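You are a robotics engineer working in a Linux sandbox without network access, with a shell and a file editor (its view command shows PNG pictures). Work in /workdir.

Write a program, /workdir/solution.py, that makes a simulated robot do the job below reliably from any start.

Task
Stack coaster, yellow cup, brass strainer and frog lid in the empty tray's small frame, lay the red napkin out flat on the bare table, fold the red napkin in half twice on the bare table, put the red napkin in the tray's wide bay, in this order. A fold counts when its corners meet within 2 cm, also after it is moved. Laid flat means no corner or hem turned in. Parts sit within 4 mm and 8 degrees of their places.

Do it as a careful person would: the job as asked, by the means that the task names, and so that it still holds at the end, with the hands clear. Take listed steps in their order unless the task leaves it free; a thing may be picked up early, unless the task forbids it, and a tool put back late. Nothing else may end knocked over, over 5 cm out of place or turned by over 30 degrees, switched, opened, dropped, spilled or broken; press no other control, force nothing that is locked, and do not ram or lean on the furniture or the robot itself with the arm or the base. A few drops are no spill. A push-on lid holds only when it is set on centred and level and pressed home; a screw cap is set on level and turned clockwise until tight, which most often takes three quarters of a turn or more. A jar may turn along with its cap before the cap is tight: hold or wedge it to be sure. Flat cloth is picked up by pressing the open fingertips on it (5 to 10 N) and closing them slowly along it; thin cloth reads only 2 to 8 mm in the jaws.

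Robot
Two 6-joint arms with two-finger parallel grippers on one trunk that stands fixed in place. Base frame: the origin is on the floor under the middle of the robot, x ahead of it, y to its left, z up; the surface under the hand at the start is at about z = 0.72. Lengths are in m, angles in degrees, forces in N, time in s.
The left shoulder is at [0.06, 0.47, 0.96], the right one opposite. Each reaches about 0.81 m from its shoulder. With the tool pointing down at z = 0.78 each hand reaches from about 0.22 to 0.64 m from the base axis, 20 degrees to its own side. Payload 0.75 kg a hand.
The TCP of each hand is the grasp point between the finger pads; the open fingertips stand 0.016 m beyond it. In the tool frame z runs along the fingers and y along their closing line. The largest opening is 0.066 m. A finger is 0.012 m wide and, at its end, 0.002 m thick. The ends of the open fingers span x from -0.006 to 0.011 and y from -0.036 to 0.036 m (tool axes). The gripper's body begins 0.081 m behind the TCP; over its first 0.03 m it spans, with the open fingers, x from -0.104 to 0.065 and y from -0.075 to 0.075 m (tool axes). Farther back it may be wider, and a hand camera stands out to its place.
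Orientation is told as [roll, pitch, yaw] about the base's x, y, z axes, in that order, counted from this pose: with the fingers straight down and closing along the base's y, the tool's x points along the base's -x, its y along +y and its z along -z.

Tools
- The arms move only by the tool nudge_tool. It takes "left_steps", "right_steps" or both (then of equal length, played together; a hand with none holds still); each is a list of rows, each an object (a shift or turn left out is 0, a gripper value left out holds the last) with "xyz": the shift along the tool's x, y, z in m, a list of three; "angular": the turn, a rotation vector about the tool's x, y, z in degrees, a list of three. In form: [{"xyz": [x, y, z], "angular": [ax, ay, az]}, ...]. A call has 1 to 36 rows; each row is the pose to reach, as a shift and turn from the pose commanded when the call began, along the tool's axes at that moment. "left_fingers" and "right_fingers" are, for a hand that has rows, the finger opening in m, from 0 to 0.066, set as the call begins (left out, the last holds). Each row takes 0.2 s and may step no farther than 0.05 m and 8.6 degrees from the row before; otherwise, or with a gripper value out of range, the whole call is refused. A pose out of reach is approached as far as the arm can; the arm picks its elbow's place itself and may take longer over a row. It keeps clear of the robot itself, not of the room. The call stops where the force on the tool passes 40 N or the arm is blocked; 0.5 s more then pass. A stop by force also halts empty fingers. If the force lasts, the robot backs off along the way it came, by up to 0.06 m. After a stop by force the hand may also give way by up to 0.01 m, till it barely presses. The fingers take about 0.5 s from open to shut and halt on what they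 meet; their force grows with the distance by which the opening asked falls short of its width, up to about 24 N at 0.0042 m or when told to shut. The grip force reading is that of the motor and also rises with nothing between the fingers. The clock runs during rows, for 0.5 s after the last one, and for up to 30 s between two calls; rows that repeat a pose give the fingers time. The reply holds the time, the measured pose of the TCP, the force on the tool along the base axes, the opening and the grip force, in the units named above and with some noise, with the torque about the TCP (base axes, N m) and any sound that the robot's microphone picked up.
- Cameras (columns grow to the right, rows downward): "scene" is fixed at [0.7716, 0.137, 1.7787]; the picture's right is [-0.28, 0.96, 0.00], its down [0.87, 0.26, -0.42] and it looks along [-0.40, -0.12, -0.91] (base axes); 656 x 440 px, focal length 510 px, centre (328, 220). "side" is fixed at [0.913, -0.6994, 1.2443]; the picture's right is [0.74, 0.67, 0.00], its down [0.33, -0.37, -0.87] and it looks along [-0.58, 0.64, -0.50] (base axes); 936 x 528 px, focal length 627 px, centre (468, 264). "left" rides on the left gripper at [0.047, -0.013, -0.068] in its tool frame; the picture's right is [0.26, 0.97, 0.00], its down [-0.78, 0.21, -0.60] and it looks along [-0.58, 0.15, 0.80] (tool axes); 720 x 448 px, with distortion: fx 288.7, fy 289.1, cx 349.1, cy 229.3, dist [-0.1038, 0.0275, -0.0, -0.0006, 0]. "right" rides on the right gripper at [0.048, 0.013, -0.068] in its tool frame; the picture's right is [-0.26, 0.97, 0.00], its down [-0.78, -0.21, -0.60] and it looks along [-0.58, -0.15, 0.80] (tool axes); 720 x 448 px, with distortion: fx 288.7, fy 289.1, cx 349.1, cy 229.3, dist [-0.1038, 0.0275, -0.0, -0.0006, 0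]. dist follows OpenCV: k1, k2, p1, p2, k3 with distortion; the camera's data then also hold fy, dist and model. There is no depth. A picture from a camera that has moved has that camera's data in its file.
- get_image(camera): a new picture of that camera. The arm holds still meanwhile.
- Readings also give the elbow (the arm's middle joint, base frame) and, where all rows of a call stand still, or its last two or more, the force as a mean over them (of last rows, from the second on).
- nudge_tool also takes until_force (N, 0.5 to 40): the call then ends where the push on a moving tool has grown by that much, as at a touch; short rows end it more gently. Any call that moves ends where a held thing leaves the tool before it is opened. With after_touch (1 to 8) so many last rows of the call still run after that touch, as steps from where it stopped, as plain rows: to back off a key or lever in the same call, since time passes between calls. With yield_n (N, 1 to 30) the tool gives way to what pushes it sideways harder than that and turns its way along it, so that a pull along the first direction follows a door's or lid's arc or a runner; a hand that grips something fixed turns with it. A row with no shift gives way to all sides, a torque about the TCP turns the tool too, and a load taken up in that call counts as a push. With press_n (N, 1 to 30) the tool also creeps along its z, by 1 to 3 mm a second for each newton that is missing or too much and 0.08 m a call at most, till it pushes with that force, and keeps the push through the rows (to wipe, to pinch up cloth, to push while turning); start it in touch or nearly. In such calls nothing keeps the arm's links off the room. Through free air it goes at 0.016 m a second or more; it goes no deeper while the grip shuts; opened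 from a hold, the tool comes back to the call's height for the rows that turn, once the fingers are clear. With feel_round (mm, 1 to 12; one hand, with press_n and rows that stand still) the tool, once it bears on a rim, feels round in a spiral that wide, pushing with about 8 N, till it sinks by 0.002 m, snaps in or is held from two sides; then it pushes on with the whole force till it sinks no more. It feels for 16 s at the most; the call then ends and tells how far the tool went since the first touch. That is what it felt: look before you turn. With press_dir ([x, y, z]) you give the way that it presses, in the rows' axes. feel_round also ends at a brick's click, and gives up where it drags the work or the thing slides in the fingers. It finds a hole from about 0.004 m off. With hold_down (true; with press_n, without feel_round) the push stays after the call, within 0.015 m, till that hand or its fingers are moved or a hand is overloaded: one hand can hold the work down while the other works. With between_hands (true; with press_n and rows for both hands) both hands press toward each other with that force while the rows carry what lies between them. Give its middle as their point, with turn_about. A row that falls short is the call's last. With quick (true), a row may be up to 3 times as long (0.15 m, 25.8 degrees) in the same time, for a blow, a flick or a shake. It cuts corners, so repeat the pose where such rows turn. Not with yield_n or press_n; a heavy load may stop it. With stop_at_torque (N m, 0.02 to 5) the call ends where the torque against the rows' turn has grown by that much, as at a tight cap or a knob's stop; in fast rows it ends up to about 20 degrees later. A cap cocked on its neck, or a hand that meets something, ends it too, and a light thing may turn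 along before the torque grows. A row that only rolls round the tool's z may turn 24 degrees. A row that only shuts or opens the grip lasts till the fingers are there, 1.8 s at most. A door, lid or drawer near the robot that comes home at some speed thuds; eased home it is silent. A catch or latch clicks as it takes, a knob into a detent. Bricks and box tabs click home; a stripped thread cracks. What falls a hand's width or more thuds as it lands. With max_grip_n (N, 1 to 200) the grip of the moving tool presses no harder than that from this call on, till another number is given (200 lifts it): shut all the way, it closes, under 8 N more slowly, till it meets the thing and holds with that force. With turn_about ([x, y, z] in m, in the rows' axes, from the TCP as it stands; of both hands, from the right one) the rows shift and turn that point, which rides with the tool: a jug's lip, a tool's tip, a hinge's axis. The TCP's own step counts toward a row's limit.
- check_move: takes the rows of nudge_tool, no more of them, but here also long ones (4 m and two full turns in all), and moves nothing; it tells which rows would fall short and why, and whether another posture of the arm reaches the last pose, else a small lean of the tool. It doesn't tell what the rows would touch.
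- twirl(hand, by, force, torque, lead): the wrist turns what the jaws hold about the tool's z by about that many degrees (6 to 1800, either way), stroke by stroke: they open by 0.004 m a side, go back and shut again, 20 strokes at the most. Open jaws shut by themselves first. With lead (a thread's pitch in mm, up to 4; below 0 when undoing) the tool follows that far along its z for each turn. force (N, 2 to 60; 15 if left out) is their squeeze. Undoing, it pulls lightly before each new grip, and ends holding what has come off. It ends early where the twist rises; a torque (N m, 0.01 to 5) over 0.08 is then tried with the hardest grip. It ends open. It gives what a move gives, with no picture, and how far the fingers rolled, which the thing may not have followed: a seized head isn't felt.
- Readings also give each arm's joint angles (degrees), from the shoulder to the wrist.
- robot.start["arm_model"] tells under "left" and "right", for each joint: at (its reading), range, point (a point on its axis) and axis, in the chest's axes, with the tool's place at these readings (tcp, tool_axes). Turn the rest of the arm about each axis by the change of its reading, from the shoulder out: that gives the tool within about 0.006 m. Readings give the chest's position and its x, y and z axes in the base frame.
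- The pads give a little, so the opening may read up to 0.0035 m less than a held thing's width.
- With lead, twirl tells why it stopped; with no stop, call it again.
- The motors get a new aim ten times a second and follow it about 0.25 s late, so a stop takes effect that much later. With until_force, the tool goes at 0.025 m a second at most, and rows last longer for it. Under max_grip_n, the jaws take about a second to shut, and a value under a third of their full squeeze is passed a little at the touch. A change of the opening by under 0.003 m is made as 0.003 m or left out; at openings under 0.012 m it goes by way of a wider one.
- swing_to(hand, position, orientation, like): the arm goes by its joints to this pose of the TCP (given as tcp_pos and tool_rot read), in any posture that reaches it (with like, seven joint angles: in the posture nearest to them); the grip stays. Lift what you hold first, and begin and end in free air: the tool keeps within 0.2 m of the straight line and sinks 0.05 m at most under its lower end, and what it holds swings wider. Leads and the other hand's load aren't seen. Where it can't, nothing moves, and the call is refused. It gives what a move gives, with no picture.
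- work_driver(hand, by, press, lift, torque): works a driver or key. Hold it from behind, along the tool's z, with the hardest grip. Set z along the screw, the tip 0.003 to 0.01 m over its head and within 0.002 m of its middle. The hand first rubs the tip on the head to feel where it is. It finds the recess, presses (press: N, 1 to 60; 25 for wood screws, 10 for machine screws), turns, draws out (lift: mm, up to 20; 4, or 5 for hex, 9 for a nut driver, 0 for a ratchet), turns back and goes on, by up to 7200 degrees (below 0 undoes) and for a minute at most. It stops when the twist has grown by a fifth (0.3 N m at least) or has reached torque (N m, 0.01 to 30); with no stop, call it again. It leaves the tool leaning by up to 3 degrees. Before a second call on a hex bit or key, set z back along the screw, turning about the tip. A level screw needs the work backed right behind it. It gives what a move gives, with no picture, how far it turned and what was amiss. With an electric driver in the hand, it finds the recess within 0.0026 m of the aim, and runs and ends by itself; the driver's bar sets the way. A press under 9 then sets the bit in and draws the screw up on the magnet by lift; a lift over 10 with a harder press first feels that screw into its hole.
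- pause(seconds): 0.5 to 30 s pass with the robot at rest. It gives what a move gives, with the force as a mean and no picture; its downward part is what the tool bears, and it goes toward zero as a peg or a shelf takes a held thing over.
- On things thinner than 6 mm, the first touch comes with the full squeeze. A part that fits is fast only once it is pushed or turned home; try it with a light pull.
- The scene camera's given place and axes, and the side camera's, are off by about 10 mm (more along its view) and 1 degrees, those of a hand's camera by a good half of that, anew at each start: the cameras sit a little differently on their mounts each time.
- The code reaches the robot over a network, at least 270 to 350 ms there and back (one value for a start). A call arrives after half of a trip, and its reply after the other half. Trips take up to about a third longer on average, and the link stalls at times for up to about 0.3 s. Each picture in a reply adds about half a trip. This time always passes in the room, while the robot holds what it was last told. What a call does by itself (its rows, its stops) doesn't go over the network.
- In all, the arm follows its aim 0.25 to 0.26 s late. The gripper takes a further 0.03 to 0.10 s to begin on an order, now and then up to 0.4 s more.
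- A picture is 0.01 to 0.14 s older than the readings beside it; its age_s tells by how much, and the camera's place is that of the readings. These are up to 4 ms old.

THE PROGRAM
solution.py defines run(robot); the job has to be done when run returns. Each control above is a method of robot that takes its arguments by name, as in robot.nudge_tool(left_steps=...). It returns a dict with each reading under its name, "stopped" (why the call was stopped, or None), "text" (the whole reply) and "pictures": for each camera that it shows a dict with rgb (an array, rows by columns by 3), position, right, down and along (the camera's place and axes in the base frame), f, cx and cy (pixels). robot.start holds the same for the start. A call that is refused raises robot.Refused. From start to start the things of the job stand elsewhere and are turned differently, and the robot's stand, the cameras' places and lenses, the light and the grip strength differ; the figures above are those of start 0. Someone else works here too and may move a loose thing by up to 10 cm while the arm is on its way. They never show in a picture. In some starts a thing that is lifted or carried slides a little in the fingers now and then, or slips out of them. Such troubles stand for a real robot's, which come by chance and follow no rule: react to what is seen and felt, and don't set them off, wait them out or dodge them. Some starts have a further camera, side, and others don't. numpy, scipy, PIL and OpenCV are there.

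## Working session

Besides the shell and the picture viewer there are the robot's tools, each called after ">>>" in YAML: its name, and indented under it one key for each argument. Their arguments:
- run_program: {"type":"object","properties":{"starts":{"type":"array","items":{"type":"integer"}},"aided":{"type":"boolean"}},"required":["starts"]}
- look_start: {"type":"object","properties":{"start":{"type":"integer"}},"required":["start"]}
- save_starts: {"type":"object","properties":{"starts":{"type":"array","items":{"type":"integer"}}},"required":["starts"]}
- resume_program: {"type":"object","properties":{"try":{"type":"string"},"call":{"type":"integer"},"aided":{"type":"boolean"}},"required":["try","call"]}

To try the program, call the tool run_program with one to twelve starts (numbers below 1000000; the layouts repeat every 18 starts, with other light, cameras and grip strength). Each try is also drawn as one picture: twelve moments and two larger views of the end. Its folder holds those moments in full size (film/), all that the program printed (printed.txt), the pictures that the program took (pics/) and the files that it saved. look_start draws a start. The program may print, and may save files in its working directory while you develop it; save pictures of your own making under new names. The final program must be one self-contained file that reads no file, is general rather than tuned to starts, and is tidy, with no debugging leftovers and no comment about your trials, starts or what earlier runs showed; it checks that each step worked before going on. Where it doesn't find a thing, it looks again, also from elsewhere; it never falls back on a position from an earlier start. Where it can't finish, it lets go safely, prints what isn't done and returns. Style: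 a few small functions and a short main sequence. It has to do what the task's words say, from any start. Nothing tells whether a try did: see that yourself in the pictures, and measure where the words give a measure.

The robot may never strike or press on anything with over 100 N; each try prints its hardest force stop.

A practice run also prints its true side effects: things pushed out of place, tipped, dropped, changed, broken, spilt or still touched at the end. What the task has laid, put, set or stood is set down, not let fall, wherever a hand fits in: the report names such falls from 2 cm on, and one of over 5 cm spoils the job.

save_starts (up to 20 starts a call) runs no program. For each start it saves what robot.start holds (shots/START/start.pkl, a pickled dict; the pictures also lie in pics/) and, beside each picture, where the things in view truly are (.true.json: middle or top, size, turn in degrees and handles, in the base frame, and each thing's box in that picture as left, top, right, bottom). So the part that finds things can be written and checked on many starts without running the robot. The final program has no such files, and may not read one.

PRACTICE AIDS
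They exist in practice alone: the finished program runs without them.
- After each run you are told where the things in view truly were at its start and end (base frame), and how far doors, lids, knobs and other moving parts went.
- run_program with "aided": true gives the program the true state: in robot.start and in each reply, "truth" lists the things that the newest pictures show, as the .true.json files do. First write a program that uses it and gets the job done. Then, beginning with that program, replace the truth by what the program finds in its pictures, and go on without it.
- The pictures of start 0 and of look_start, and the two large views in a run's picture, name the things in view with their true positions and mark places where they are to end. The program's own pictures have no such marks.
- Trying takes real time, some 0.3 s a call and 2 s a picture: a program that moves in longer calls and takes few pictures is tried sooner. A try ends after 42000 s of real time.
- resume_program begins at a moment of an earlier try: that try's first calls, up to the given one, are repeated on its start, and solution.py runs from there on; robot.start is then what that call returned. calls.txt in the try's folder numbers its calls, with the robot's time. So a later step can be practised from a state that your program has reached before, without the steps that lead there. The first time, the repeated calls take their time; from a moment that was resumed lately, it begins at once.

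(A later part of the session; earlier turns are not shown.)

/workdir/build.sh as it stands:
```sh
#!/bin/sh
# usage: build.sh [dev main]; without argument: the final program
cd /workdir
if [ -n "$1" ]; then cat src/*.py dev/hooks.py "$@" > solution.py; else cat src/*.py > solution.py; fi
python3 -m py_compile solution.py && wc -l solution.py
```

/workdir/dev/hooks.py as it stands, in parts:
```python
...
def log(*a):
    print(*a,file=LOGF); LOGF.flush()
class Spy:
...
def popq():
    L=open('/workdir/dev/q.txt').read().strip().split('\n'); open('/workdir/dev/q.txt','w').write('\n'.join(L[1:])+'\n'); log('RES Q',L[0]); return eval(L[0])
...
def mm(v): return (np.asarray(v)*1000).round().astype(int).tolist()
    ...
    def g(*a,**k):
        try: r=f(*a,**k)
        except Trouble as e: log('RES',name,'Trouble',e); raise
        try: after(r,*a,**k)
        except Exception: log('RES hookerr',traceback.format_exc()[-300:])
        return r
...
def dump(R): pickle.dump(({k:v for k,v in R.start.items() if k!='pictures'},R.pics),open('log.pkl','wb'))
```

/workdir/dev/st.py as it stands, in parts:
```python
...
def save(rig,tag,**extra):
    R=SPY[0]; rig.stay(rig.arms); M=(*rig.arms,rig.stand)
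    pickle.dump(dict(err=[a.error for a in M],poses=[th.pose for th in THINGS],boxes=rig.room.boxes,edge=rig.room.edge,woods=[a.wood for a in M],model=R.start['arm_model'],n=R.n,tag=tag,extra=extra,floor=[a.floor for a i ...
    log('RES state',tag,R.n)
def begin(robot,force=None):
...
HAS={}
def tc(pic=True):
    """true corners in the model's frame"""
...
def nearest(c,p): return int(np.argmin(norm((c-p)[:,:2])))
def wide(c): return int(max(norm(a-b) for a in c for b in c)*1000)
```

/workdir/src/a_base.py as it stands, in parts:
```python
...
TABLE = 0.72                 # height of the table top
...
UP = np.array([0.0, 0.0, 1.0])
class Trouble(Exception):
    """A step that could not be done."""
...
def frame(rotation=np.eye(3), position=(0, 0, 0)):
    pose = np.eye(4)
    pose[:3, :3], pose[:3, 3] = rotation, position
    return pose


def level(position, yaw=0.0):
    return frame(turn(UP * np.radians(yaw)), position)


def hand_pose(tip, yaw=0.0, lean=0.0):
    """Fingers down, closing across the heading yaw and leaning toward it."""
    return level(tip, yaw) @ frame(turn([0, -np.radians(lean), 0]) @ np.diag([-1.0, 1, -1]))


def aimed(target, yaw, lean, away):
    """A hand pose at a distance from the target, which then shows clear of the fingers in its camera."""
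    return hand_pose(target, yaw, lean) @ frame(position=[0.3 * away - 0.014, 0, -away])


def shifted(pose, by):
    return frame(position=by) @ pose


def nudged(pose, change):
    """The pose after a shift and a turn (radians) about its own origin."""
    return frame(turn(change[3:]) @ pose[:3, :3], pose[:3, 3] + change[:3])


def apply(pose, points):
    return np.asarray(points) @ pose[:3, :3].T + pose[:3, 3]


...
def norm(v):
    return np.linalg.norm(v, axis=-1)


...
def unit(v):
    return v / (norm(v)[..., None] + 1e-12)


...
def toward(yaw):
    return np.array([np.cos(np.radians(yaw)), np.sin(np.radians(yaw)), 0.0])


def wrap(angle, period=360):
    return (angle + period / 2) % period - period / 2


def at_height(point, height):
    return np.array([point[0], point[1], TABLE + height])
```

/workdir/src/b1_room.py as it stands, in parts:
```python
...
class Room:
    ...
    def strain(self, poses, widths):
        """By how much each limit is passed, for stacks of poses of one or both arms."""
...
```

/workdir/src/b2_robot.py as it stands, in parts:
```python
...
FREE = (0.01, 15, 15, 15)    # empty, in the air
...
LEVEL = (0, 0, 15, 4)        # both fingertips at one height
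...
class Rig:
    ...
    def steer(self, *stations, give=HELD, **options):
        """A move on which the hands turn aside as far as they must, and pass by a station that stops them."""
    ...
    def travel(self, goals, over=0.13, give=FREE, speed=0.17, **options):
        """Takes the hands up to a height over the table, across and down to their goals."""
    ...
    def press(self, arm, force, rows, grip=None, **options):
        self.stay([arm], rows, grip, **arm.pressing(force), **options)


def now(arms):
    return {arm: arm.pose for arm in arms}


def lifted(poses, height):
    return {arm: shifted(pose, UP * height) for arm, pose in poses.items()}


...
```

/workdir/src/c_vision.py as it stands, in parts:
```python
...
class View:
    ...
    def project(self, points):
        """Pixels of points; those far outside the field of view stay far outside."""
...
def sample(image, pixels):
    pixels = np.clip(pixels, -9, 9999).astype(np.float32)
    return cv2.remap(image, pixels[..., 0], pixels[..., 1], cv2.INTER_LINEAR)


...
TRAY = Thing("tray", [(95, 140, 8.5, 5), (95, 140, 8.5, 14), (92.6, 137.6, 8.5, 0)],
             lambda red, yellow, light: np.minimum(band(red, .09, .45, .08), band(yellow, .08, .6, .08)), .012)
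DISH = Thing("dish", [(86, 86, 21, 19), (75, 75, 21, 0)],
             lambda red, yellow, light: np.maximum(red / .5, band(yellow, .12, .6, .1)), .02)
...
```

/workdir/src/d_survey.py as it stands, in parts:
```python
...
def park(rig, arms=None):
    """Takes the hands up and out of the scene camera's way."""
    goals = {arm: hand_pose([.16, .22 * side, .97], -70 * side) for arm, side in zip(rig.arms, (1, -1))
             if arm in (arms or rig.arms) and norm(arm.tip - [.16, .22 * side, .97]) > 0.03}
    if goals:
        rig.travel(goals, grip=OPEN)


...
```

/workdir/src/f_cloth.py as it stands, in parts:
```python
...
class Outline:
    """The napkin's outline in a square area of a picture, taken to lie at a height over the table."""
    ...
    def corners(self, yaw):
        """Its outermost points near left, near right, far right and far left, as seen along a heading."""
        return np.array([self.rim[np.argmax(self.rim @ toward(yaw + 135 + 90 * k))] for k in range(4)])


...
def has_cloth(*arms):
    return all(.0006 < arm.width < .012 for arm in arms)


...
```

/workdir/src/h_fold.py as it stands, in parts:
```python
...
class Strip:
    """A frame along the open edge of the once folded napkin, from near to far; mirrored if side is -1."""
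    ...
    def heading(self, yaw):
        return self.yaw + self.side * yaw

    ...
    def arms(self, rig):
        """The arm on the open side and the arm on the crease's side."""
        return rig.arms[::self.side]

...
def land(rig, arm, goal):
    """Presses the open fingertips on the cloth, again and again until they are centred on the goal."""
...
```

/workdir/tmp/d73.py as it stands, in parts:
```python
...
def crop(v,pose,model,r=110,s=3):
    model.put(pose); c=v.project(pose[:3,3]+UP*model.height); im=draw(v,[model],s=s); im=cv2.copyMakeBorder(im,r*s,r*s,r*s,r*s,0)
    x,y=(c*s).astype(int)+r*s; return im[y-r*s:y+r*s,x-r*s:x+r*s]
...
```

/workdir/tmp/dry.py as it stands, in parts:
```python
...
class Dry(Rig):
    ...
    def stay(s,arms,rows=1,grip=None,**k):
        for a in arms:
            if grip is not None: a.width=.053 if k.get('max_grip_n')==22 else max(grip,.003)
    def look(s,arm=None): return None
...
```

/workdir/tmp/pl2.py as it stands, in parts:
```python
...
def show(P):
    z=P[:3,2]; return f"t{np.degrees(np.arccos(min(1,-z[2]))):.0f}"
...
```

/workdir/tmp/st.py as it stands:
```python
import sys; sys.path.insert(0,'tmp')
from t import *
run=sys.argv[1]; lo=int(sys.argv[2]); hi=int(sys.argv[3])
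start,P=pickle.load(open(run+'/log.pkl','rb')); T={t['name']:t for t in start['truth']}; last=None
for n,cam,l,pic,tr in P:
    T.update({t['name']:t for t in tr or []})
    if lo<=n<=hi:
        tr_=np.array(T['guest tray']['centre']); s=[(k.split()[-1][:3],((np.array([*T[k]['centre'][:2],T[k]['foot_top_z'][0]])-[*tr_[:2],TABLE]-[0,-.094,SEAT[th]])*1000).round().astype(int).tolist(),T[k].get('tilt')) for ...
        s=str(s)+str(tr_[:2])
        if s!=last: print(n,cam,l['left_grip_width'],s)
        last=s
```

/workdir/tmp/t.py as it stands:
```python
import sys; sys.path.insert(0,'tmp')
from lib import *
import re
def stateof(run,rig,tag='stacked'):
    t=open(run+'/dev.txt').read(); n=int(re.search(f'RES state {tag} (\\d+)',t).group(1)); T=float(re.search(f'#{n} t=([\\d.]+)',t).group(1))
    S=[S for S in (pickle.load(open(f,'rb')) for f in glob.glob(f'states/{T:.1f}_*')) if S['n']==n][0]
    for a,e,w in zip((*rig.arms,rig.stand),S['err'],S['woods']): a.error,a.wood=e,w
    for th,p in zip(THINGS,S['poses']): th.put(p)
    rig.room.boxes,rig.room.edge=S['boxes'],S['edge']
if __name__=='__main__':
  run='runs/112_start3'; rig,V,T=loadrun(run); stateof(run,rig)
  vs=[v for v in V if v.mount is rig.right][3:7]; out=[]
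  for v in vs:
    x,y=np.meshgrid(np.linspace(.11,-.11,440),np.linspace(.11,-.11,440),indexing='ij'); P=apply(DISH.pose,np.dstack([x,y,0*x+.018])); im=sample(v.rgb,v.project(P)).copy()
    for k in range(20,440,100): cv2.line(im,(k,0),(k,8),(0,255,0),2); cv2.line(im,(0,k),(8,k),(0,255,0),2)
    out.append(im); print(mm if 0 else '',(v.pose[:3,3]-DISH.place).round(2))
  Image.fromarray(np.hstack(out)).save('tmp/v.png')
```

View /workdir/tmp/v.png

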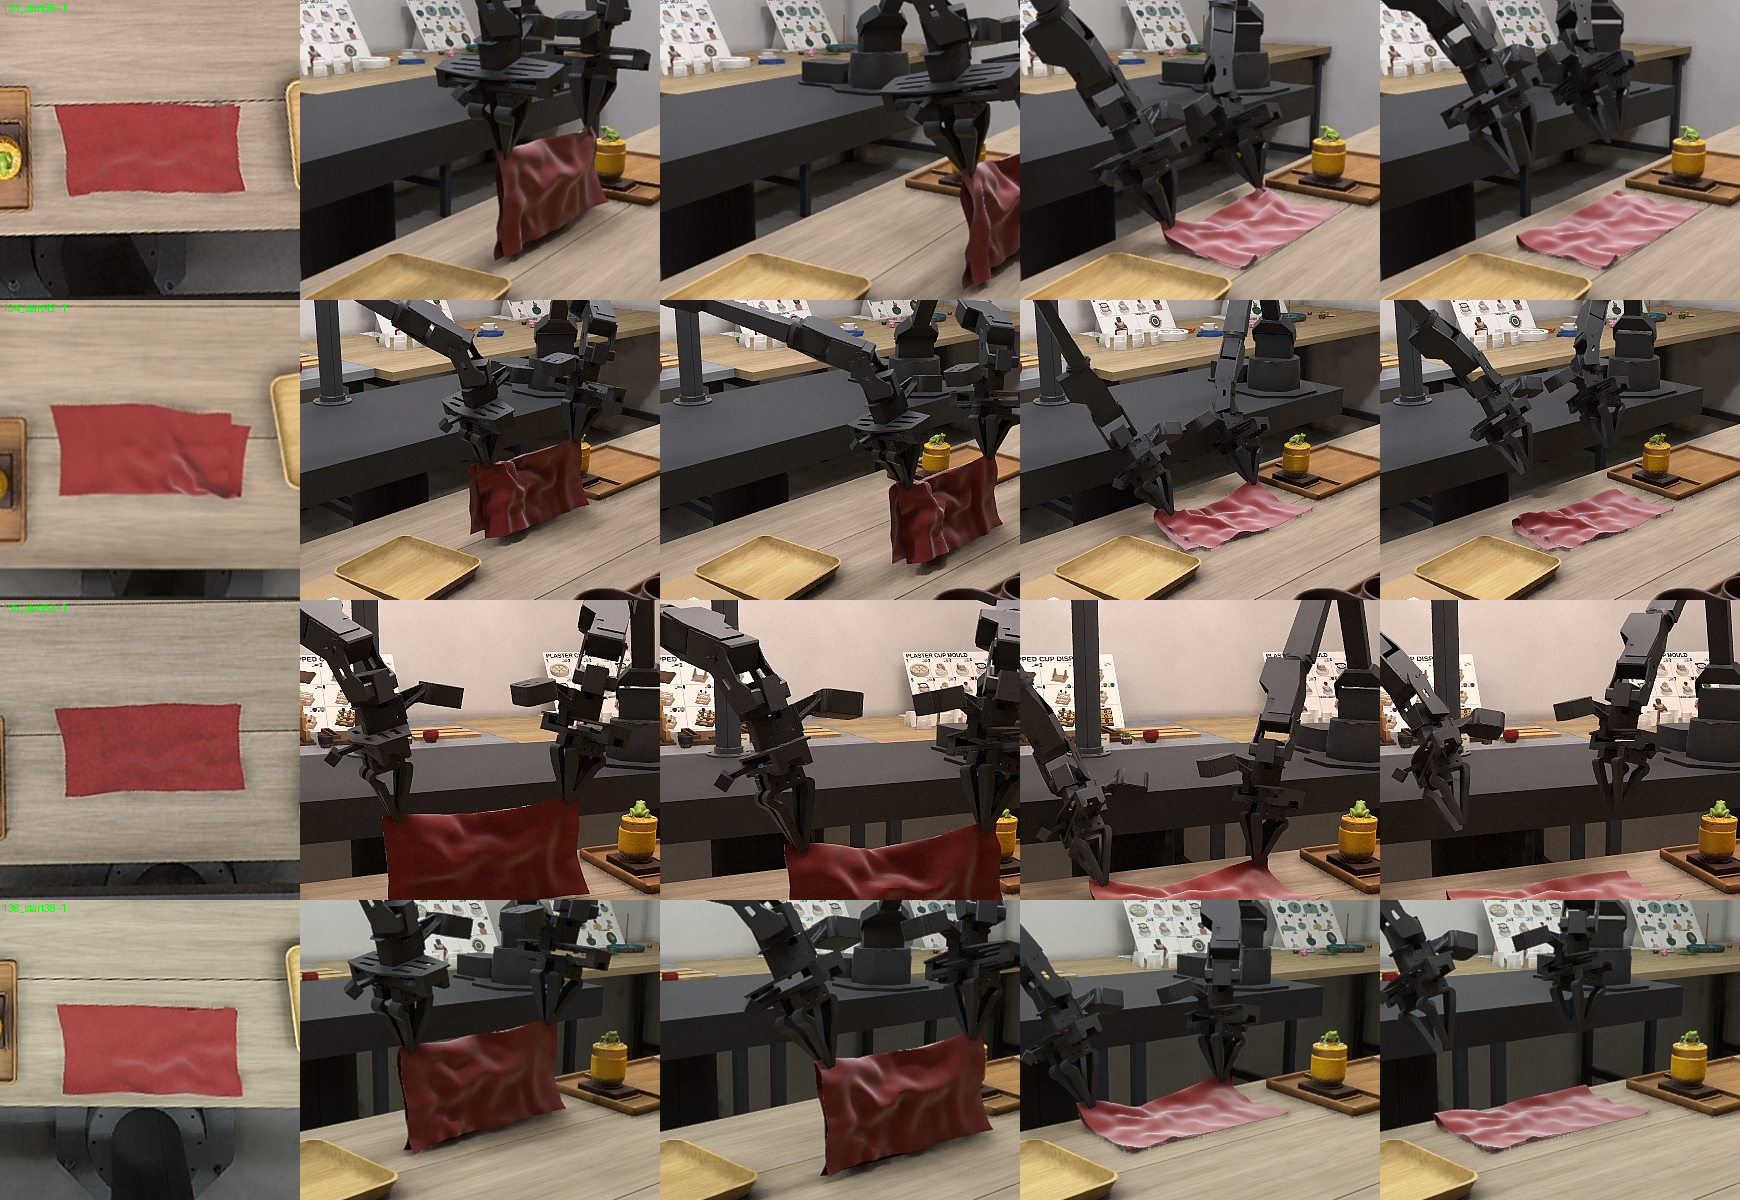

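```bash
cd /workdir && cat tmp/dry.py | head -70; grep -h -A1 "'stopped\|force passed\|40 N" runs/13[34]_*/dev.txt | cut -c1-400 | head -8; grep -n "^#" runs/134_start42/dev.txt | grep -i "stop\|force on\|passed" | cut -c1-420
```

```text
import sys,os; sys.path.insert(0,'tmp')
from lib import *
class Dry(Rig):
    def __init__(s,n):
        Rig.__init__(s,Fake(startof(n))); T=truth(n); s.reset()
        for k,th in NAMES.items():
            th.put(level([*T[k]['centre'][:2],TABLE],wrap(T[k]['yaw']+90,90 if th is DISH else 180)))
        mark(s.room,TRAY,DISH); s.room.edge=TRAY.place[0]-.128; s.room.put('crate',at_height(TRAY.place+[.344,.231,0],.155),[.203,.203,.158])
    def reset(s): s.j4=s.j6=s.miss=s.worst=0; s.j5=99
    def stat(s):
        r=f"{s.j4:.0f}/{s.j5:.0f}/{s.j6:.0f}"+(f" MISS{s.miss*1000:.0f}" if s.miss>.002 else '')+(f" S{s.worst*1000:.0f}" if s.worst>.003 else ''); s.reset(); return r
    def ease(s,*a,**k):
        e,w=Rig.ease(s,*a,**k); s.worst=max(s.worst,w)
        if w>.003 and not k.get('alone') and os.environ.get('V'):
            for i,g in enumerate(e):
                G={**now(s.arms),**g}; P={x:p[None] for x,p in G.items()}; W={x:x.width for x in G}; t=s.room.strain(P,W)[0]
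                if t.max()>.003:
                    nb=len(Room.RADII); names=['span','near','bend','roll','wedge']+['table']*(nb-6)+[f'{b}{j}' for b in s.room.boxes for j in range(nb)]
                    names=[x.side[0]+':'+n for x in G for n in names]+[f'arms{j}' for j in range(nb)]
                    print('   ',i,len(e),[(names[j],round(t[j]*1000)) for j in np.argsort(-t)[:3]],[(p[:3,3].round(3).tolist(),round(heading(p[:3,1])-90),round(np.degrees(np.arccos(-p[2,2]))),round(heading(p[:3,2]))) for p in G.values()])
        return e,w
    def move(s,*st,speed=.14,grip=None,**k):
        for g in fill([now(st[0]),*st],.02,4):
            for a,p in g.items():
                a.joints,m=a.solve(p,a.joints); d=np.degrees(a.joints); s.miss=max(s.miss,m); s.j4=max(s.j4,abs(d[3])); s.j5=min(s.j5,d[4]); s.j6=max(s.j6,abs(d[5]))
                if grip is not None: a.width=max(grip,.003)
        return True
    def stay(s,arms,rows=1,grip=None,**k):
        for a in arms:
            if grip is not None: a.width=.053 if k.get('max_grip_n')==22 else max(grip,.003)
    def look(s,arm=None): return None
def still_there(*a): return True
def in_hand(*a): pass
if __name__=='__main__':
  import lib; lib.still_there=still_there; lib.in_hand=in_hand
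  for n in map(int,sys.argv[1:] or range(18)):
    r=Dry(n); o=[]
    try:
        park(r); tour(r); o.append('tour '+r.stat()); mark(r.room,*PARTS)
        for p in PARTS:
            del r.room.boxes[p.name]; c,*plan=plan_grip(r,p,p.pose,seat(p))
            if c>=NO_WAY: o.append(p.name[:3]+' NOWAY'); p.put(seat(p))
            else: shift(r,p,seat(p),*plan); o.append(f"{p.name[:3]} {plan[0].side[0]}{plan[1]},{plan[2]:.0f},{plan[3]:.0f} "+r.stat())
            mark(r.room,p)
        park(r); r.reset()
        class O: middle=DISH.place
        lib.overview=lambda *a:O; draw_out(r,lay_site(r.room)); o.append('draw '+r.stat()+str(r.right.tip[:2].round(2)))
    except Trouble as e: o.append(str(e)+r.stat())
    print(n,' | '.join(o))
```

```bash
cd /workdir && grep -n "^#" runs/134_start42/dev.txt | grep -v -E "w0\.[0-9]+  ?(\[|$)|pic" | cut -c1-420; cat > tmp/reach2.py <<'E'
import sys; sys.path.insert(0,'tmp')
from dry import *
import itertools
r=Dry(0); room=r.room
for k in ('guest tray','bamboo dish','crate',TRAY.name,DISH.name): room.boxes.pop(k,None)
print(room.boxes.keys())
def pose(p,inward,lean,rev):
    return hand_pose(p,inward+180,-lean)@frame(position=[.006,0,0]) if rev else hand_pose(p,inward,lean)@frame(position=[-.011,0,0])
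L=range(-15,51,5)
for rev in [(0,0),(1,1),(0,1),(1,0)]:
  print('rev',rev)
  for rho in (90,60,45,30,0):
    print(' rho',rho)
    for x in (.36,.40,.44,.48):
        row=''
        for y in np.arange(-.12,.13,.03):
            c=at_height([x,y],.002); u=toward(rho)
            PL=np.array([pose(c+u*.045,rho+180,l,rev[0]) for l in L]); PR=np.array([pose(c-u*.055,rho,l,rev[1]) for l in L])
            i,j=np.array(list(itertools.product(range(len(L)),repeat=2))).T
            s=room.strain({r.left:PL[i],r.right:PR[j]},{r.left:.064,r.right:.064}).max(1)
            cost=np.array([max(abs(L[a]),abs(L[b])) for a,b in zip(i,j)])+1e4*np.maximum(s-.002,0); k=cost.argmin()
            row+=f" {L[i[k]]:3d},{L[j[k]]:3d}" if s[k]<.004 else '    .   '
        print('  ',x,row)
E
python3 tmp/reach2.py
```

```text
dict_keys(['platform'])
rev (0, 0)
 rho 90
   0.36   30, 35  30, 35  30, 35  30, 35  30, 35  30, 35  30, 35  30, 35  30, 35
   0.4   30, 35  30, 35  30, 35  30, 35  30, 35  30, 35  30, 35  30, 35  30, 35
   0.44   40, 25  30, 35  30, 35  30, 35  30, 35  30, 35  30, 35  30, 35  30, 35
   0.48     .     45, 20  35, 30  30, 35  30, 35  30, 35  30, 35  25, 40  15, 50
 rho 60
   0.36     .     50, 15  50, 15  45, 20  45, 20  45, 20  40, 25  40, 25  35, 30
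   0.4     .       .     45, 20  45, 20  40, 25  40, 25  40, 25  35, 30  35, 30
   0.44     .       .       .       .     40, 25  40, 25  35, 30  35, 30  30, 35
   0.48     .       .       .       .       .       .     30, 35  30, 35  30, 35
 rho 45
   0.36     .       .       .     45, 20  45, 20  40, 25  35, 30  30, 35  30, 35
   0.4     .       .       .       .       .     40, 25  35, 30  30, 35  30, 35
   0.44     .       .       .       .       .       .       .     30, 35  30, 35
   0.48     .       .       .       .       .       .       .       .     25, 40
 rho 30
   0.36     .       .       .       .       .     30, 35  30, 35  30, 35  30, 35
   0.4     .       .       .       .       .       .     25, 40  30, 35  30, 35
   0.44     .       .       .       .       .       .       .     15, 50  25, 40
   0.48     .       .       .       .       .       .       .       .       .   
 rho 0
   0.36     .       .       .       .       .       .       .       .       .   
   0.4     .       .       .       .       .       .       .       .       .   
   0.44     .       .       .       .       .       .       .       .       .   
   0.48     .       .       .       .       .       .       .       .       .   
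rev (1, 1)
 rho 90
   0.36   20, 15  15, 20  15, 20  15, 20  15, 20  15, 20  15, 20  15, 20  15, 20
   0.4   30,  5  20, 15  15, 20  15, 20  15, 20  15, 20  15, 20  15, 20  10, 25
   0.44   40,-15  30,  5  20, 15  15, 20  15, 20  15, 20  15, 20  10, 25 -15, 35
   0.48     .     40,-15  30,  5  20, 15  15, 20  15, 20   5, 30 -10, 40    .   
 rho 60
   0.36     .     35, 15    .       .       .       .       .       .       .   
   0.4     .       .     45, 15  15, 20    .       .       .       .       .   
   0.44     .       .       .       .     25, 20  10, 25   0, 30    .       .   
   0.48     .       .       .       .       .       .     15, 30 -15, 35    .   
 rho 45
   0.36     .       .       .     15, 20  15, 20  15, 20  15, 20  15, 20  15, 20
   0.4     .       .       .       .     15, 20  15, 20  15, 20  15, 20  15, 20
   0.44     .       .       .       .       .       .     10, 25  15, 20  10, 25
   0.48     .       .       .       .       .       .       .      0, 30   5, 30
 rho 30
   0.36     .       .       .       .       .     20, 15  20, 15  20, 15    .   
   0.4     .       .       .       .       .     10, 25  15, 20  15, 20  10, 25
   0.44     .       .       .       .       .       .      0, 30  15, 20   5, 30
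   0.48     .       .       .       .       .       .       .    -15, 35 -15, 40
 rho 0
   0.36     .       .       .       .       .       .       .       .       .   
   0.4     .       .       .       .       .       .       .       .       .   
   0.44     .       .       .       .       .    -15, 35 -15, 35    .       .   
   0.48     .       .       .       .       .       .       .       .       .   
rev (0, 1)
 rho 90
   0.36   20, 20  20, 20  20, 20  20, 20  20, 20  20, 20  20, 20  20, 20  20, 20
   0.4   30,  5  20, 20  20, 20  20, 20  20, 20  20, 20  20, 20  20, 20  20, 25
   0.44   40, -5  30,  5  20, 20  20, 20  20, 20  20, 20  20, 20  20, 25  15, 35
   0.48     .     45,-10  35,  0  25, 10  20, 20  20, 20  20, 30  10, 40    .   
 rho 60
   0.36     .     35, 15    .       .       .       .       .       .       .   
   0.4     .       .     45, 15  20, 20    .       .       .       .       .   
   0.44     .       .       .       .     30, 20  20, 25  20, 30    .       .   
   0.48     .       .       .       .       .       .     20, 30  15, 35    .   
 rho 45
   0.36     .       .       .     20, 20  20, 20  20, 20  20, 20  20, 20  20, 20
   0.4     .       .       .       .     20, 20  20, 20  20, 20  20, 20  20, 20
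   0.44     .       .       .       .       .       .     20, 25  20, 20  20, 25
   0.48     .       .       .       .       .       .       .       .     20, 30
 rho 30
   0.36     .       .       .       .     20, 15  25, 10  25, 10  25, 10    .   
   0.4     .       .       .       .       .     10, 40  20, 20  20, 20  20, 25
   0.44     .       .       .       .       .       .       .     15, 35  20, 30
   0.48     .       .       .       .       .       .       .       .       .   
 rho 0
   0.36     .       .       .       .       .       .       .       .       .   
   0.4     .       .       .       .       .       .       .       .       .   
   0.44     .       .       .       .       .       .       .       .       .   
   0.48     .       .       .       .       .       .       .       .       .   
rev (1, 0)
 rho 90
   0.36   20, 20  20, 20  20, 20  20, 20  20, 20  20, 20  20, 20  20, 20  20, 20
   0.4   30, 20  20, 20  20, 20  20, 20  20, 20  20, 20  20, 20  20, 20  10, 25
   0.44   40, 10  30, 20  20, 20  20, 20  20, 20  20, 20  20, 20  10, 25   0, 35
   0.48     .     40, 10  30, 20  20, 20  20, 20  20, 20   5, 30  -5, 40 -15, 50
 rho 60
   0.36     .     35, 15  35, 15  20, 20  20, 20  20, 20  20, 20  20, 20  20, 20
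   0.4     .       .     45, 10  20, 20  20, 20  20, 20  20, 20  20, 20  20, 20
   0.44     .       .       .       .     25, 20  20, 20  20, 20  20, 20  10, 25
   0.48     .       .       .       .       .       .     20, 20  10, 25   0, 35
 rho 45
   0.36     .       .       .     20, 20  20, 20  20, 20  20, 20  20, 20  20, 20
   0.4     .       .       .       .     15, 20  20, 20  20, 20  20, 20  20, 20
   0.44     .       .       .       .       .       .     20, 20  20, 20  10, 25
   0.48     .       .       .       .       .       .       .      0, 35   0, 35
 rho 30
   0.36     .       .       .       .     10, 25  20, 20  20, 20  20, 20  20, 20
   0.4     .       .       .       .       .     10, 25  20, 20  20, 20  10, 25
   0.44     .       .       .       .       .       .      0, 35  10, 25   5, 30
   0.48     .       .       .       .       .       .       .    -10, 45  -5, 40
 rho 0
   0.36     .       .       .       .       .      5, 30  10, 25    .       .   
   0.4     .       .       .       .       .     -5, 40   5, 30    .       .   
   0.44     .       .       .       .       .    -15, 50 -10, 45    .       .   
   0.48     .       .       .       .       .       .       .       .       .   
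```

```bash
cd /workdir && sed -n '/RES ends r/,/RES F1/p' runs/133_start36/dev.txt | sed "s/, 'press_dir': \[[^]]*\]//; s/\['left_mean.*//" | cut -c1-260
```

```text
RES ends r [-135, 123] [[-135, -125, 5], [125, -133, 2]]
   ease 0.0 ['hd-88 t15>-88', 'hd-268 t15>92']
   ease 0.0 ['hd-88 t15>-88', 'hd-268 t15>92']
#193 t=340.5 rt=383 6 {'max_grip_n': 200, 'left_fingers': 0.04, 'right_fingers': 0.04} l:[0.4072, 0.1014, 0.7855][-2.2, -16.4, -83.5] F[1.0, 0.0, 4.1] w0.0399 r:[0.4158, -0.1216, 0.7883][0.0, -17.0, 86.1] F[1.8, 1.6, 3.4] w0.0399  
   miss l [ 1.6 -0.4  1.8]
   miss r [3.2 0.1 4.9]
#194 t=341.5 rt=384 1 {} l:[0.4063, 0.1011, 0.7747][-1.9, -16.4, -84.0] F[0.9, -0.4, 3.7] w0.0399  
   miss l [ 0.6 -0.8  1. ]
#195 t=343.1 rt=385 4 {} l:[0.406, 0.1005, 0.7452][-1.8, -15.8, -84.0] F[-4.2, 4.9, 4.5] w0.0399  
   miss l [ 0.  -1.5  1.4]
#196 t=344.5 rt=388 3 {'press_n': 8} l:[0.4089, 0.0974, 0.7428][-1.3, -16.5, -83.9] F[-5.8, 5.5, 12.1] w0.0401  
#197 t=345.7 rt=390 2 {} l:[0.3997, 0.1117, 0.7637][-2.5, -15.2, -83.7] F[6.1, -6.9, -5.5] w0.0399  
   miss l [ -3.2   5.2 -10. ]
#198 t=347.1 rt=391 3 {} l:[0.4035, 0.1064, 0.7471][-1.8, -16.3, -84.0] F[-5.3, 5.1, 3.5] w0.0399  
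   miss l [ 0.4 -0.6  3.4]
#199 t=348.5 rt=392 3 {'press_n': 8} l:[0.406, 0.1033, 0.7427][-1.5, -16.9, -83.9] F[-5.9, 6.5, 10.5] w0.0399  
#200 t=349.5 rt=394 1 {} r:[0.4131, -0.1219, 0.7746][0.6, -17.0, 86.0] F[1.4, 1.1, 3.8] w0.0399  
   miss r [0.1 0.1 1.2]
#201 t=351.1 rt=397 4 {} r:[0.413, -0.1221, 0.7432][0.2, -16.9, 86.3] F[-4.5, -4.1, 3.3] w0.0399  
   miss r [-0.3  0.4 -0.3]
#202 t=352.5 rt=401 3 {'press_n': 8} r:[0.4154, -0.1196, 0.741][-0.2, -17.4, 86.1] F[-6.8, -7.0, 13.6] w0.0401  
#203 t=353.8 rt=404 2 {} r:[0.4079, -0.1284, 0.764][0.9, -16.2, 85.9] F[7.4, 6.5, -5.4] w0.0399  
   miss r [-3.2 -3.3 -9.4]
#204 t=355.2 rt=406 3 {} r:[0.4112, -0.1258, 0.7454][0.5, -16.7, 85.9] F[-6.3, -4.0, 3.8] w0.0399  
   miss r [-0.1 -0.1  1.9]
#205 t=356.6 rt=408 3 {'press_n': 8} r:[0.4146, -0.1238, 0.7411][-0.3, -17.1, 86.1] F[-7.3, -5.4, 10.1] w0.0401  
#206 t=357.8 rt=411 2 {} r:[0.4059, -0.1256, 0.7652][0.8, -16.4, 86.0] F[7.8, 6.0, -6.5] w0.0399  
   miss r [-3.8 -1.5 -8.2]
#207 t=359.2 rt=413 3 {} r:[0.4105, -0.1236, 0.7469][0.3, -16.9, 86.2] F[-4.5, -4.4, 3.2] w0.0399  
   miss r [0.6 1.1 3.4]
#208 t=360.6 rt=415 3 {'press_n': 8} r:[0.4129, -0.1217, 0.7412][-0.1, -17.3, 86.2] F[-6.9, -5.3, 10.3] w0.0399  
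RES landed [([0, 1, 1], 'hd-88 t16>-86'), ([-1, 0, 3], 'hd-268 t16>90')]
#209 t=366.6 rt=433 2 {'press_n': 8, 'left_fingers': 0.02, 'right_fingers': 0.02} l:[0.4089, 0.1001, 0.7426][-1.0, -17.5, -84.0] F[-1.9, 2.0, 11.2] w0.0199 r:[0.4159, -0.1199, 0.7412][-0.3, -17.8, 86.2] F[-4.1, -3.5, 11.2] w0.0202  
#210 t=372.4 rt=455 1 {'press_n': 8, 'left_fingers': 0.0, 'right_fingers': 0.0} l:[0.4086, 0.0993, 0.7428][-0.8, -17.8, -84.4] F[-0.5, 0.9, 11.4] w0.0025 r:[0.4165, -0.1194, 0.7411][-0.3, -17.9, 86.1] F[-5.5, -4.7, 11.9] w0.0021  
#211 pic {'camera': 'side'}
RES pinch1 [0.0025, 0.0021] [[-117, 37], [124, 44], [-120, -26], [122, -23]]
   ease 0.0 ['hd-88 t17>-84', 'hd-268 t16>90']
#212 t=375.7 rt=466 10 {} l:[0.4042, 0.1067, 0.8702][-2.3, -16.5, -84.4] F[-0.1, -0.5, -5.2] w0.0021 r:[0.4106, -0.1242, 0.8697][0.9, -17.1, 86.2] F[-0.1, 0.2, -5.8] w0.0021  
   miss l [ -2.6   5.1 -12.4]
   miss r [ -4.6  -3.6 -11. ]
#213 pic {'camera': 'side'}
RES  up [229] [[-7, 134, 13], [27, 151, 10], [0, -133, 6], [6, -120, 7]] ['hd-88 t15>-88', 'hd-269 t15>92']
   ease 0.0 ['hd-91 t20>-58', 'hd89 t19>57']
#214 t=378.9 rt=476 10 {} l:[0.5407, 0.104, 0.8683][9.1, -18.4, -90.8] F[0.2, -0.7, 2.4] w0.0021 r:[0.5395, -0.1185, 0.8687][-10.5, -19.3, 88.0] F[1.6, 1.2, 3.2] w0.0021  
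   miss l [-0.2 -1.   1.1]
   miss r [-0.6  0.9  2.5]
#215 pic {'camera': 'side'}
RES  over [219] [[0, 132, 12], [19, 152, 11], [11, -132, 5], [19, -118, 7]] ['hd-91 t20>-59', 'hd90 t20>58']
   ease 0.2 ['hd-93 t31>-23', 'hd-268 t27>22']
#216 t=385.2 rt=494 24 {} l:[0.3205, 0.1087, 0.7586][28.4, -10.1, -93.8] F[0.6, -1.2, 2.1] w0.0021 r:[0.3095, -0.119, 0.758][-23.2, -11.7, 91.3] F[1.5, 1.6, 2.3] w0.0021  
   miss l [ 1.9 -1.8  0.5]
   miss r [1.8 1.5 1.2]
#217 pic {'camera': 'side'}
RES  down [217] [[110, 140, 1], [123, 155, 3], [119, -133, 2], [123, -124, 5]] ['hd-93 t31>-23', 'hd-268 t27>23']
#218 t=386.9 rt=502 1 {'left_fingers': 0.025, 'right_fingers': 0.025} l:[0.3217, 0.1094, 0.7587][28.8, -9.7, -94.2] F[0.8, -0.5, 2.3] w0.0252 r:[0.3096, -0.1205, 0.7571][-23.7, -11.5, 91.5] F[-0.2, -0.3, 1.6] w0.0252  
   ease 0.0 ['hd-93 t31>-23', 'hd-268 t27>22']
#219 t=388.5 rt=506 4 {} l:[0.3097, 0.1104, 0.787][28.9, -9.6, -94.3] F[3.1, -6.4, -6.6] w0.0252 r:[0.2992, -0.1203, 0.7862][-24.5, -11.3, 92.0] F[2.7, 6.2, -7.0] w0.0252  
   miss l [ 0.5  1.2 -1.2]
   miss r [ 1.3 -0.2 -0.7]
   ease 0.0 ['hd-94 t32>-23', 'hd-268 t28>21']
#220 t=389.7 rt=506 2 {} l:[0.3099, 0.1087, 0.8358][28.7, -9.5, -94.7] F[1.3, -0.2, -5.6] w0.0252 r:[0.3005, -0.119, 0.8357][-24.9, -11.5, 92.2] F[0.4, -1.2, -6.7] w0.0252  
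   miss l [ 1.2 -0.9 -0.4]
   miss r [ 0.3  0.2 -0.6]
#221 pic {'camera': 'side'}
RES F1 T-B left [15, 14, 2] right [5, 9, 4] B [113, 139, 1] [121, -133, 1]
```

```bash
cd /workdir && cat > dev/t1.py <<'E'
# ---- tent folds (dev)
def rims_at(rig, corners, yaws):
    """The napkin's rim as seen from over each corner by the hand on that side."""
    rims = [None] * 4
    for pair in ((0, 1), (3, 2)):
        rig.travel({arm: aimed(at_height(corners[k], 0), yaw, 0, .09) for arm, k, yaw in zip(rig.arms, pair, yaws)}, over=.07, grip=.06)
        for arm, k in zip(rig.arms, pair):
            outline = Outline(rig.look(arm), .6 * corners[k] + .4 * corners.mean(0), .14)
            rims[k] = outline.rim[outline.real]
    return rims

def side_middle(corners, rims, a, b, bias):
    """The point of the rim that lies halfway between two corners."""
    along = unit((corners[b] - corners[a]) * [1, 1, 0])
    out = np.cross(along, UP); out = out * np.sign(out @ (corners[a] - corners.mean(0)))
    near = [rims[k][norm((rims[k] - corners[k])[:, :2]) < .045] for k in (a, b)]
    if not all(map(len, near)): raise Trouble("the napkin is not where it was laid")
    ends = [rim[np.argmax(rim @ (way * along + .3 * out))] for rim, way in zip(near, (-1, 1))]
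    middle = np.mean(ends, 0) + along * bias
    rim = np.vstack([rims[a], rims[b]]) - middle
    rim = rim[(np.abs(rim @ along) < .03) & (np.abs(rim @ out) < .035)]
    if len(rim) < 30: raise Trouble("the napkin is not where it was laid")
    c = tc(False); loc_ = lambda p: mm([(p - middle) @ along, (p - middle) @ out])
    log('RES ends', a, b, [loc_(e) for e in ends], sorted(loc_(p) + mm([p[2] - TABLE]) for p in c if abs((p - middle) @ out) < .06), 'rim', mm([np.median(rim @ out)]), len(rim))
    return at_height(middle + out * np.median(rim @ out), .002)

def edge_pose(point, yaw, lean):
    """A hand with the lowest part of its fingertips on a point."""
    return hand_pose(point, yaw, lean) @ frame(position=[-.0025 - .0085 * np.clip(lean / 8, -1, 1), 0, 0])

def line_grips(rig, points, yaws, width, like=(15, -15)):
    leans = np.arange(-50, 51, 5); pairs = np.array(np.meshgrid(*[np.arange(len(leans))] * 2)).reshape(2, -1)
    poses = {arm: np.array([edge_pose(point, yaw, lean) for lean in leans])[pick] for arm, point, yaw, pick in zip(rig.arms, points, yaws, pairs)}
    strain = rig.room.strain(poses, {arm: width for arm in rig.arms}).max(1)
    best = np.argmin(((leans[pairs].T - like) ** 2).sum(1) / 1e6 + strain)
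    log('RES grips', leans[pairs[:, best]], mm([strain[best], norm(points[0] - points[1])]))
    return {arm: poses[arm][best] for arm in poses}

def pinch_sides(rig, goals, width, force=8):
    rig.travel(lifted(goals, .04), over=.06, grip=width, max_grip_n=200, give=RIDGE)
    P['f'] = force
    for arm in goals:
        land(rig, arm, goals[arm])
    log('RES landed', [(mm((arm.tip - g[:3, 3]) @ g[:3, :3]), show(arm.pose)) for arm, g in goals.items()])
    for w in [w for w in (.04, .02) if w < width - .005] + [0]:
        for arm in goals:
            rig.press(arm, force, 2 if w else 1, grip=w)
    return has_cloth(*goals)

RIDGE = (0.001, 20, 6, 3)
def carried(held, place, yaw, tilt):
    left, right = (pose[:3, 3] for pose in held.values())
    start = level(at_height((left + right) / 2, 0), heading(left - right) - 90)
    moved = {arm: level(place, yaw) @ np.linalg.inv(start) @ pose for arm, pose in held.items()}
    return {arm: nudged(pose, np.r_[0, 0, 0, -toward(yaw + 90) * np.radians(tilt)]) for arm, pose in moved.items()}

def draw_down(rig, end, yaw, way, pull, dbg=None):
    apart = unit(rig.left.tip - rig.right.tip) * pull
    held = {arm: shifted(arm.pose, apart * sign) for arm, sign in zip(rig.arms, (1, -1))}
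    rig.steer(lifted(held, .03), speed=0.08, give=RIDGE)
    rig.steer(lifted(held, way[0][1] - .005), speed=0.08, give=RIDGE)
    if dbg: dbg('up')
    st = [carried(held, end + toward(yaw) * a + UP * h, yaw, t) for a, h, t in way]
    turn_ = wrap(yaw - heading(held[rig.left][:3, 3] - held[rig.right][:3, 3]) + 90)
    mid0 = (rig.left.tip + rig.right.tip) / 2; mid1 = end + toward(yaw) * way[0][0] + UP * way[0][1]
    rig.steer(*[carried(held, mid0 + (mid1 - mid0) * s ** 2, yaw - turn_ * (1 - s), way[0][2] * s) for s in (.25, .5, .75, 1)], speed=0.1, give=RIDGE)
    if dbg: dbg('over')
    rig.steer(*st[1:], speed=0.06, give=RIDGE)
    if dbg: dbg('down')
    rig.stay(rig.arms, grip=P.get('rel', .025))
    rig.steer({arm: shifted(arm.pose, UP * .03 - toward(yaw) * .012) for arm in rig.arms}, speed=0.05)
    rig.steer(lifted(now(rig.arms), .05), give=FREE)
WAY = [(.21, .15, 10), (.21, .125, 10), (.16, .095, 10), (.11, .08, 15), (.055, .055, 25), (0, .02, 35)]
WAY2 = [(.19, .14, 15), (.19, .115, 15), (.145, .088, 15), (.10, .072, 15), (.05, .05, 20), (0, .02, 25)]
def dbgf(rig, o):
    def dbg(n):
        c = tc(); fr = level(at_height((rig.left.tip + rig.right.tip) / 2, 0), heading(rig.left.tip - rig.right.tip) - 90)
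        log('RES ', n, mm([norm(rig.left.tip - rig.right.tip)]), mm(apply(np.linalg.inv(fr), c[o])), [show(a.pose) for a in rig.arms], [a.width for a in rig.arms])
    return dbg if P.get('dbg') else None

def tent1(rig, corners):
    yaw = heading(corners[2] + corners[3] - corners[0] - corners[1])
    rims = rims_at(rig, corners, (yaw - 90, yaw + 90))
    c = tc(False); o = HAS['o1'] = [nearest(c, corners[k]) for k in (0, 3, 1, 2)]
    points = [side_middle(corners, rims, a, b, bias) for a, b, bias in ((0, 3, P.get('bl', .001)), (1, 2, P.get('br', .005)))]
    line = heading(points[0] - points[1]); inset = toward(line) * P.get('in1', .012)
    goals = line_grips(rig, [points[0] - inset, points[1] + inset], (line - 180, line), .04, (15, 15))
    if not pinch_sides(rig, goals, P.get('w1', .04)): raise Trouble('pinch1')
    c = tc(); log('RES pinch1', [a.width for a in rig.arms], [mm((c[i] - a.tip) @ level([0, 0, 0], line - 90)[:3, :2]) for i, a in zip(o, (rig.left, rig.left, rig.right, rig.right))])
    yaw = P.get('phi', 0); end = at_height([max(rig.room.edge + .025, P.get('x1', .33)), P.get('y1', .045)], 0)
    draw_down(rig, end, yaw, P.get('way1', WAY), P.get('pull1', .007), dbgf(rig, o) if P.get('dbg') == 1 else None)
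    c = tc(); R3 = level([0, 0, 0], yaw)[:3, :3]
    log('RES F1 T-B left', mm((c[o[1]] - c[o[0]]) @ R3), 'right', mm((c[o[3]] - c[o[2]]) @ R3), 'B', mm((c[o[0]] - end) @ R3), mm((c[o[2]] - end) @ R3))
    return apply(level(end, yaw), [[-.012, .135, 0], [-.012, -.135, 0], [.122, -.135, 0], [.122, .135, 0]])

def iron(rig, corners):
    rims = rims_at(rig, corners, (0, 0)); mid = side_middle(corners, rims, 0, 1, 0); along = unit(corners[0] - corners[1]); yaw = heading(along) - 90
    for d in P.get('irons', (.1, .045)):
        goals = {arm: edge_pose(mid + along * d * sign + toward(yaw) * P.get('ironin', .005), yaw, 15) for arm, sign in zip(rig.arms, (1, -1))}
        for G in ([goals] if d > .09 else [{a: g} for a, g in goals.items()]):
            if len(G) == 1:
                other = [a for a in rig.arms if a not in G][0]; rig.steer({other: edge_pose(mid + along * .15 * (1 if other is rig.left else -1) + UP * .05, yaw, 15)})
            rig.steer(lifted(G, .035), give=LEVEL, grip=.045)
            rig.steer(G, give=LEVEL, speed=0.04, free=False)
            for arm in G: rig.press(arm, 10, 4)
            rig.steer(lifted(G, .045))

def tent2(rig, corners):
    yaw = heading(corners[0] - corners[1]) - 90; o = HAS['o1']
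    rims = rims_at(rig, corners, (yaw, yaw))
    crease, hem_ = (side_middle(corners, rims, a, b, bias) for a, b, bias in ((1, 0, P.get('bc', 0)), (2, 3, P.get('bo', 0))))
    line = heading(hem_ - crease); far_left = corners.mean(0)[1] > 0
    points = [hem_ - toward(line) * P.get('in', .022), crease + toward(line) * P.get('inc', .008)]; k = 1 if far_left else -1
    goals = line_grips(rig, points[::k], (line, line), .064, (-15, 20)[::k]); O, C = rig.arms[::k]
    if not pinch_sides(rig, goals, P.get('w2', .064), P.get('f2', 10)): raise Trouble('pinch2')
    rig.look(O); c = tc(); log('RES pinch2', O.width, C.width, [mm((c[i] - O.tip) @ level([0, 0, 0], line)[:3, :3]) for i in o])
    end = at_height([max(rig.room.edge + .03, P.get('x2', .36)), P.get('y2', .05) * k], 0)
    draw_down(rig, end, 0, P.get('way2', WAY2), P.get('pull2', 0), dbgf(rig, o))
    c = tc(); log('RES F2', wide(c), mm(c[o] - at_height(c.mean(0), 0)), mm(c.mean(0) - end))
    park(rig); top(rig.look(), Strip(c.mean(0) - [.2, 0, 0], 0, k))
    return end, k
TOPS=[]
def top(view,st,h=.003):
    a,c=np.meshgrid(np.arange(.03,.25,.0006),np.arange(.05,-.17,-.0006)); pts=st.origin+a[...,None]*st.along+c[...,None]*st.across+UP*h
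    im=sample(view.rgb,view.project(pts)).copy(); TOPS.append(im); cv2.imwrite(f'top{len(TOPS)}.png',im[...,::-1])
E
cat > dev/x20.py <<'E'
def run(robot):
    P.update(popq()); R,rig,tag,X=begin(robot,P.get('force')); STOP=P.get('stop'); HAS['o1']=X.get('o1')
    try:
        if tag=='laid':
            X['strip']=tent1(rig,X['corners']); X['o1']=HAS['o1']; tag='t1'; save(rig,tag,**X)
        if tag=='t1' and STOP!=tag:
            if 'strip' not in X: X['strip']=apply(level(X['end']), [[-.012, .135, 0], [-.012, -.135, 0], [.122, -.135, 0], [.122, .135, 0]])
            if P.get('iron',1): iron(rig,X['strip']); save(rig,'ironed',**X)
            tag='ironed'
        if tag=='ironed' and STOP!=tag:
            X['packet']=tent2(rig,X['strip']); tag='t2'; save(rig,tag,**X)
    except Trouble as e: log('RES Trouble',e); tc()
    except Exception: log('RES Error',traceback.format_exc()[-600:])
    dump(R)
E
./build.sh dev/st.py dev/t1.py dev/x20.py; printf 'dict(dbg=2,iron=0)\n' > dev/q.txt
```

```text
1867 solution.py
```

>>> resume_program:
  try: "runs/128_start0"
  call: 173
  aided: true

```text
start 0: the program ran to its end; ended at 484 s after 79 calls; force stops 0; side effects: none; picture: runs/137_start0/film.png
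truly, at the start (base frame, m): wooden coaster middle [0.597, 0.286, 0.728], turned 164.0 degrees; yellow guest cup middle [0.587, 0.156, 0.745], turned 103.0 degrees; brass strainer middle [0.428, 0.124, 0.736], turned 94.0 degrees; frog lid middle [0.366, 0.035, 0.737], turned -45.0 degrees; red napkin middle [0.399, -0.296, 0.738], its own corners [[0.318, -0.228, 0.749], [0.323, -0.365, 0.748], [0.481, -0.365, 0.725], [0.466, -0.215, 0.73]], 31% lying open; bare table top [0.493, 0.04, 0.72], turned -90.0 degrees; tray's wide bay top [0.385, 0.364, 0.726], turned -90.0 degrees; guest tray middle [0.385, 0.32, 0.728], turned -90.0 degrees; bamboo dish middle [0.401, -0.297, 0.731], turned -86.0 degrees; spare wooden slat middle [0.692, 0.385, 0.886], turned -90.0 degrees; white-rimmed tasting cup middle [0.795, 0.153, 0.754], turned -160.0 degrees
truly, at the end (base frame, m): wooden coaster middle [0.385, 0.226, 0.734], turned -90.0 degrees; yellow guest cup middle [0.384, 0.225, 0.765], turned 76.0 degrees; brass strainer middle [0.385, 0.225, 0.784], turned 100.0 degrees; frog lid middle [0.384, 0.224, 0.811], turned -6.0 degrees; red napkin middle [0.408, 0.037, 0.724], its own corners [[0.475, 0.1, 0.721], [0.477, 0.098, 0.721], [0.487, 0.096, 0.726], [0.456, 0.112, 0.726]], 28% lying open; bare table top [0.493, 0.04, 0.72], turned -90.0 degrees; tray's wide bay top [0.385, 0.364, 0.726], turned -90.0 degrees; guest tray middle [0.385, 0.32, 0.728], turned -90.0 degrees; bamboo dish middle [0.402, -0.297, 0.731], turned -86.0 degrees
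```

```bash
cd /workdir && cat > v3.sh <<'E'
#!/bin/sh
# v3.sh NRUNS NSIDE [grep -v pattern]: RES lines; top view, hand picture at pinch and last side pictures
cd /workdir; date; R=$(ls runs | tail -$1); for r in $R; do echo $r; grep RES runs/$r/dev.txt | grep -v -E "overview|  close|${3:-zzz}"| cut -c5-200; done
python3 - $2 $R <<'P'
import sys,glob
from PIL import Image
k=int(sys.argv[1]); R=sys.argv[2:]; W=Image.new('RGB',(260+380+320*k,260*len(R)))
key=lambda f:int(f.split('/')[-1].split('_')[0])
for i,r in enumerate(R):
    t=sorted(glob.glob(f'runs/{r}/top*.png'))
    if t: W.paste(Image.open(t[-1]).resize((260,260)),(0,260*i))
    h=sorted(glob.glob(f'runs/{r}/pics/*_left.png')+glob.glob(f'runs/{r}/pics/*_right.png'),key=key)
    if h: W.paste(Image.open(h[-1]).crop((170,60,550,320)),(260,260*i))
    fs=sorted(glob.glob(f'runs/{r}/pics/*_side.png'),key=key)[-k:] if k else []
    for j,f in enumerate(fs): W.paste(Image.open(f).crop((350,130,670,390)),(640+320*j,260*i))
W.save('tmp/v.png')
P
E
chmod +x v3.sh; ./v3.sh 1 4
```

```text
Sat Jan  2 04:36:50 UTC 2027
137_start0
Q dict(dbg=2,iron=0)
ends 0 3 [[-133, -1], [131, 1]] [[-135, 7, 1], [133, 3, 5]] rim [-4] 123
ends 1 2 [[-136, -2], [126, 2]] [[-139, 3, 5], [126, -1, 2]] rim [9] 125
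grips [15 15] [0, 248]
landed [([1, 2, 0], 'hd-87 t16>-85'), ([-1, 0, 3], 'hd-267 t15>91')]
pinch1 [0.0022, 0.0019] [[-130, 29], [109, 47], [-118, -31], [121, -12]]
F1 T-B left [-19, 4, 16] right [9, 21, 5] B [135, 133, 12] [117, -143, 2]
state t1 209
ends 1 0 [[-140, -1], [140, 1]] [] rim [3] 124
ends 2 3 [[-144, 0], [144, 0]] [[-142, 0, 2], [-121, 9, 7], [134, 18, 12], [138, -1, 28]] rim [16] 122
grips [ 5 30] [0, 106]
landed [([1, 0, -1], 'hd0 t5>-4'), ([1, 1, 3], 'hd-0 t30>0')]
pinch2 0.0024 0.0035 [[21, 114, 9], [17, 123, 7], [-23, -122, -1], [-2, -92, 1]]
 up [100] [[-4, 56, 12], [-13, 54, 11], [21, 50, 11], [16, 67, 48]] ['hd-0 t7>-26', 'hd-0 t32>0'] [0.0024, 0.0027]
 over [96] [[-6, 53, 27], [-13, 53, 23], [28, 51, 27], [21, 69, 67]] ['hd-261 t26>14', 'hd-263 t36>68'] [0.0024, 0.0027]
 down [102] [[114, 52, 1], [112, 54, 1], [124, 50, 6], [92, 65, 7]] ['hd-262 t11>27', 'hd-261 t31>73'] [0.0024, 0.0027]
F2 34 [[3, -3, 1], [1, -1, 1], [13, -5, 6], [-18, 11, 6]] [109, 55, 4]
state t2 252
```

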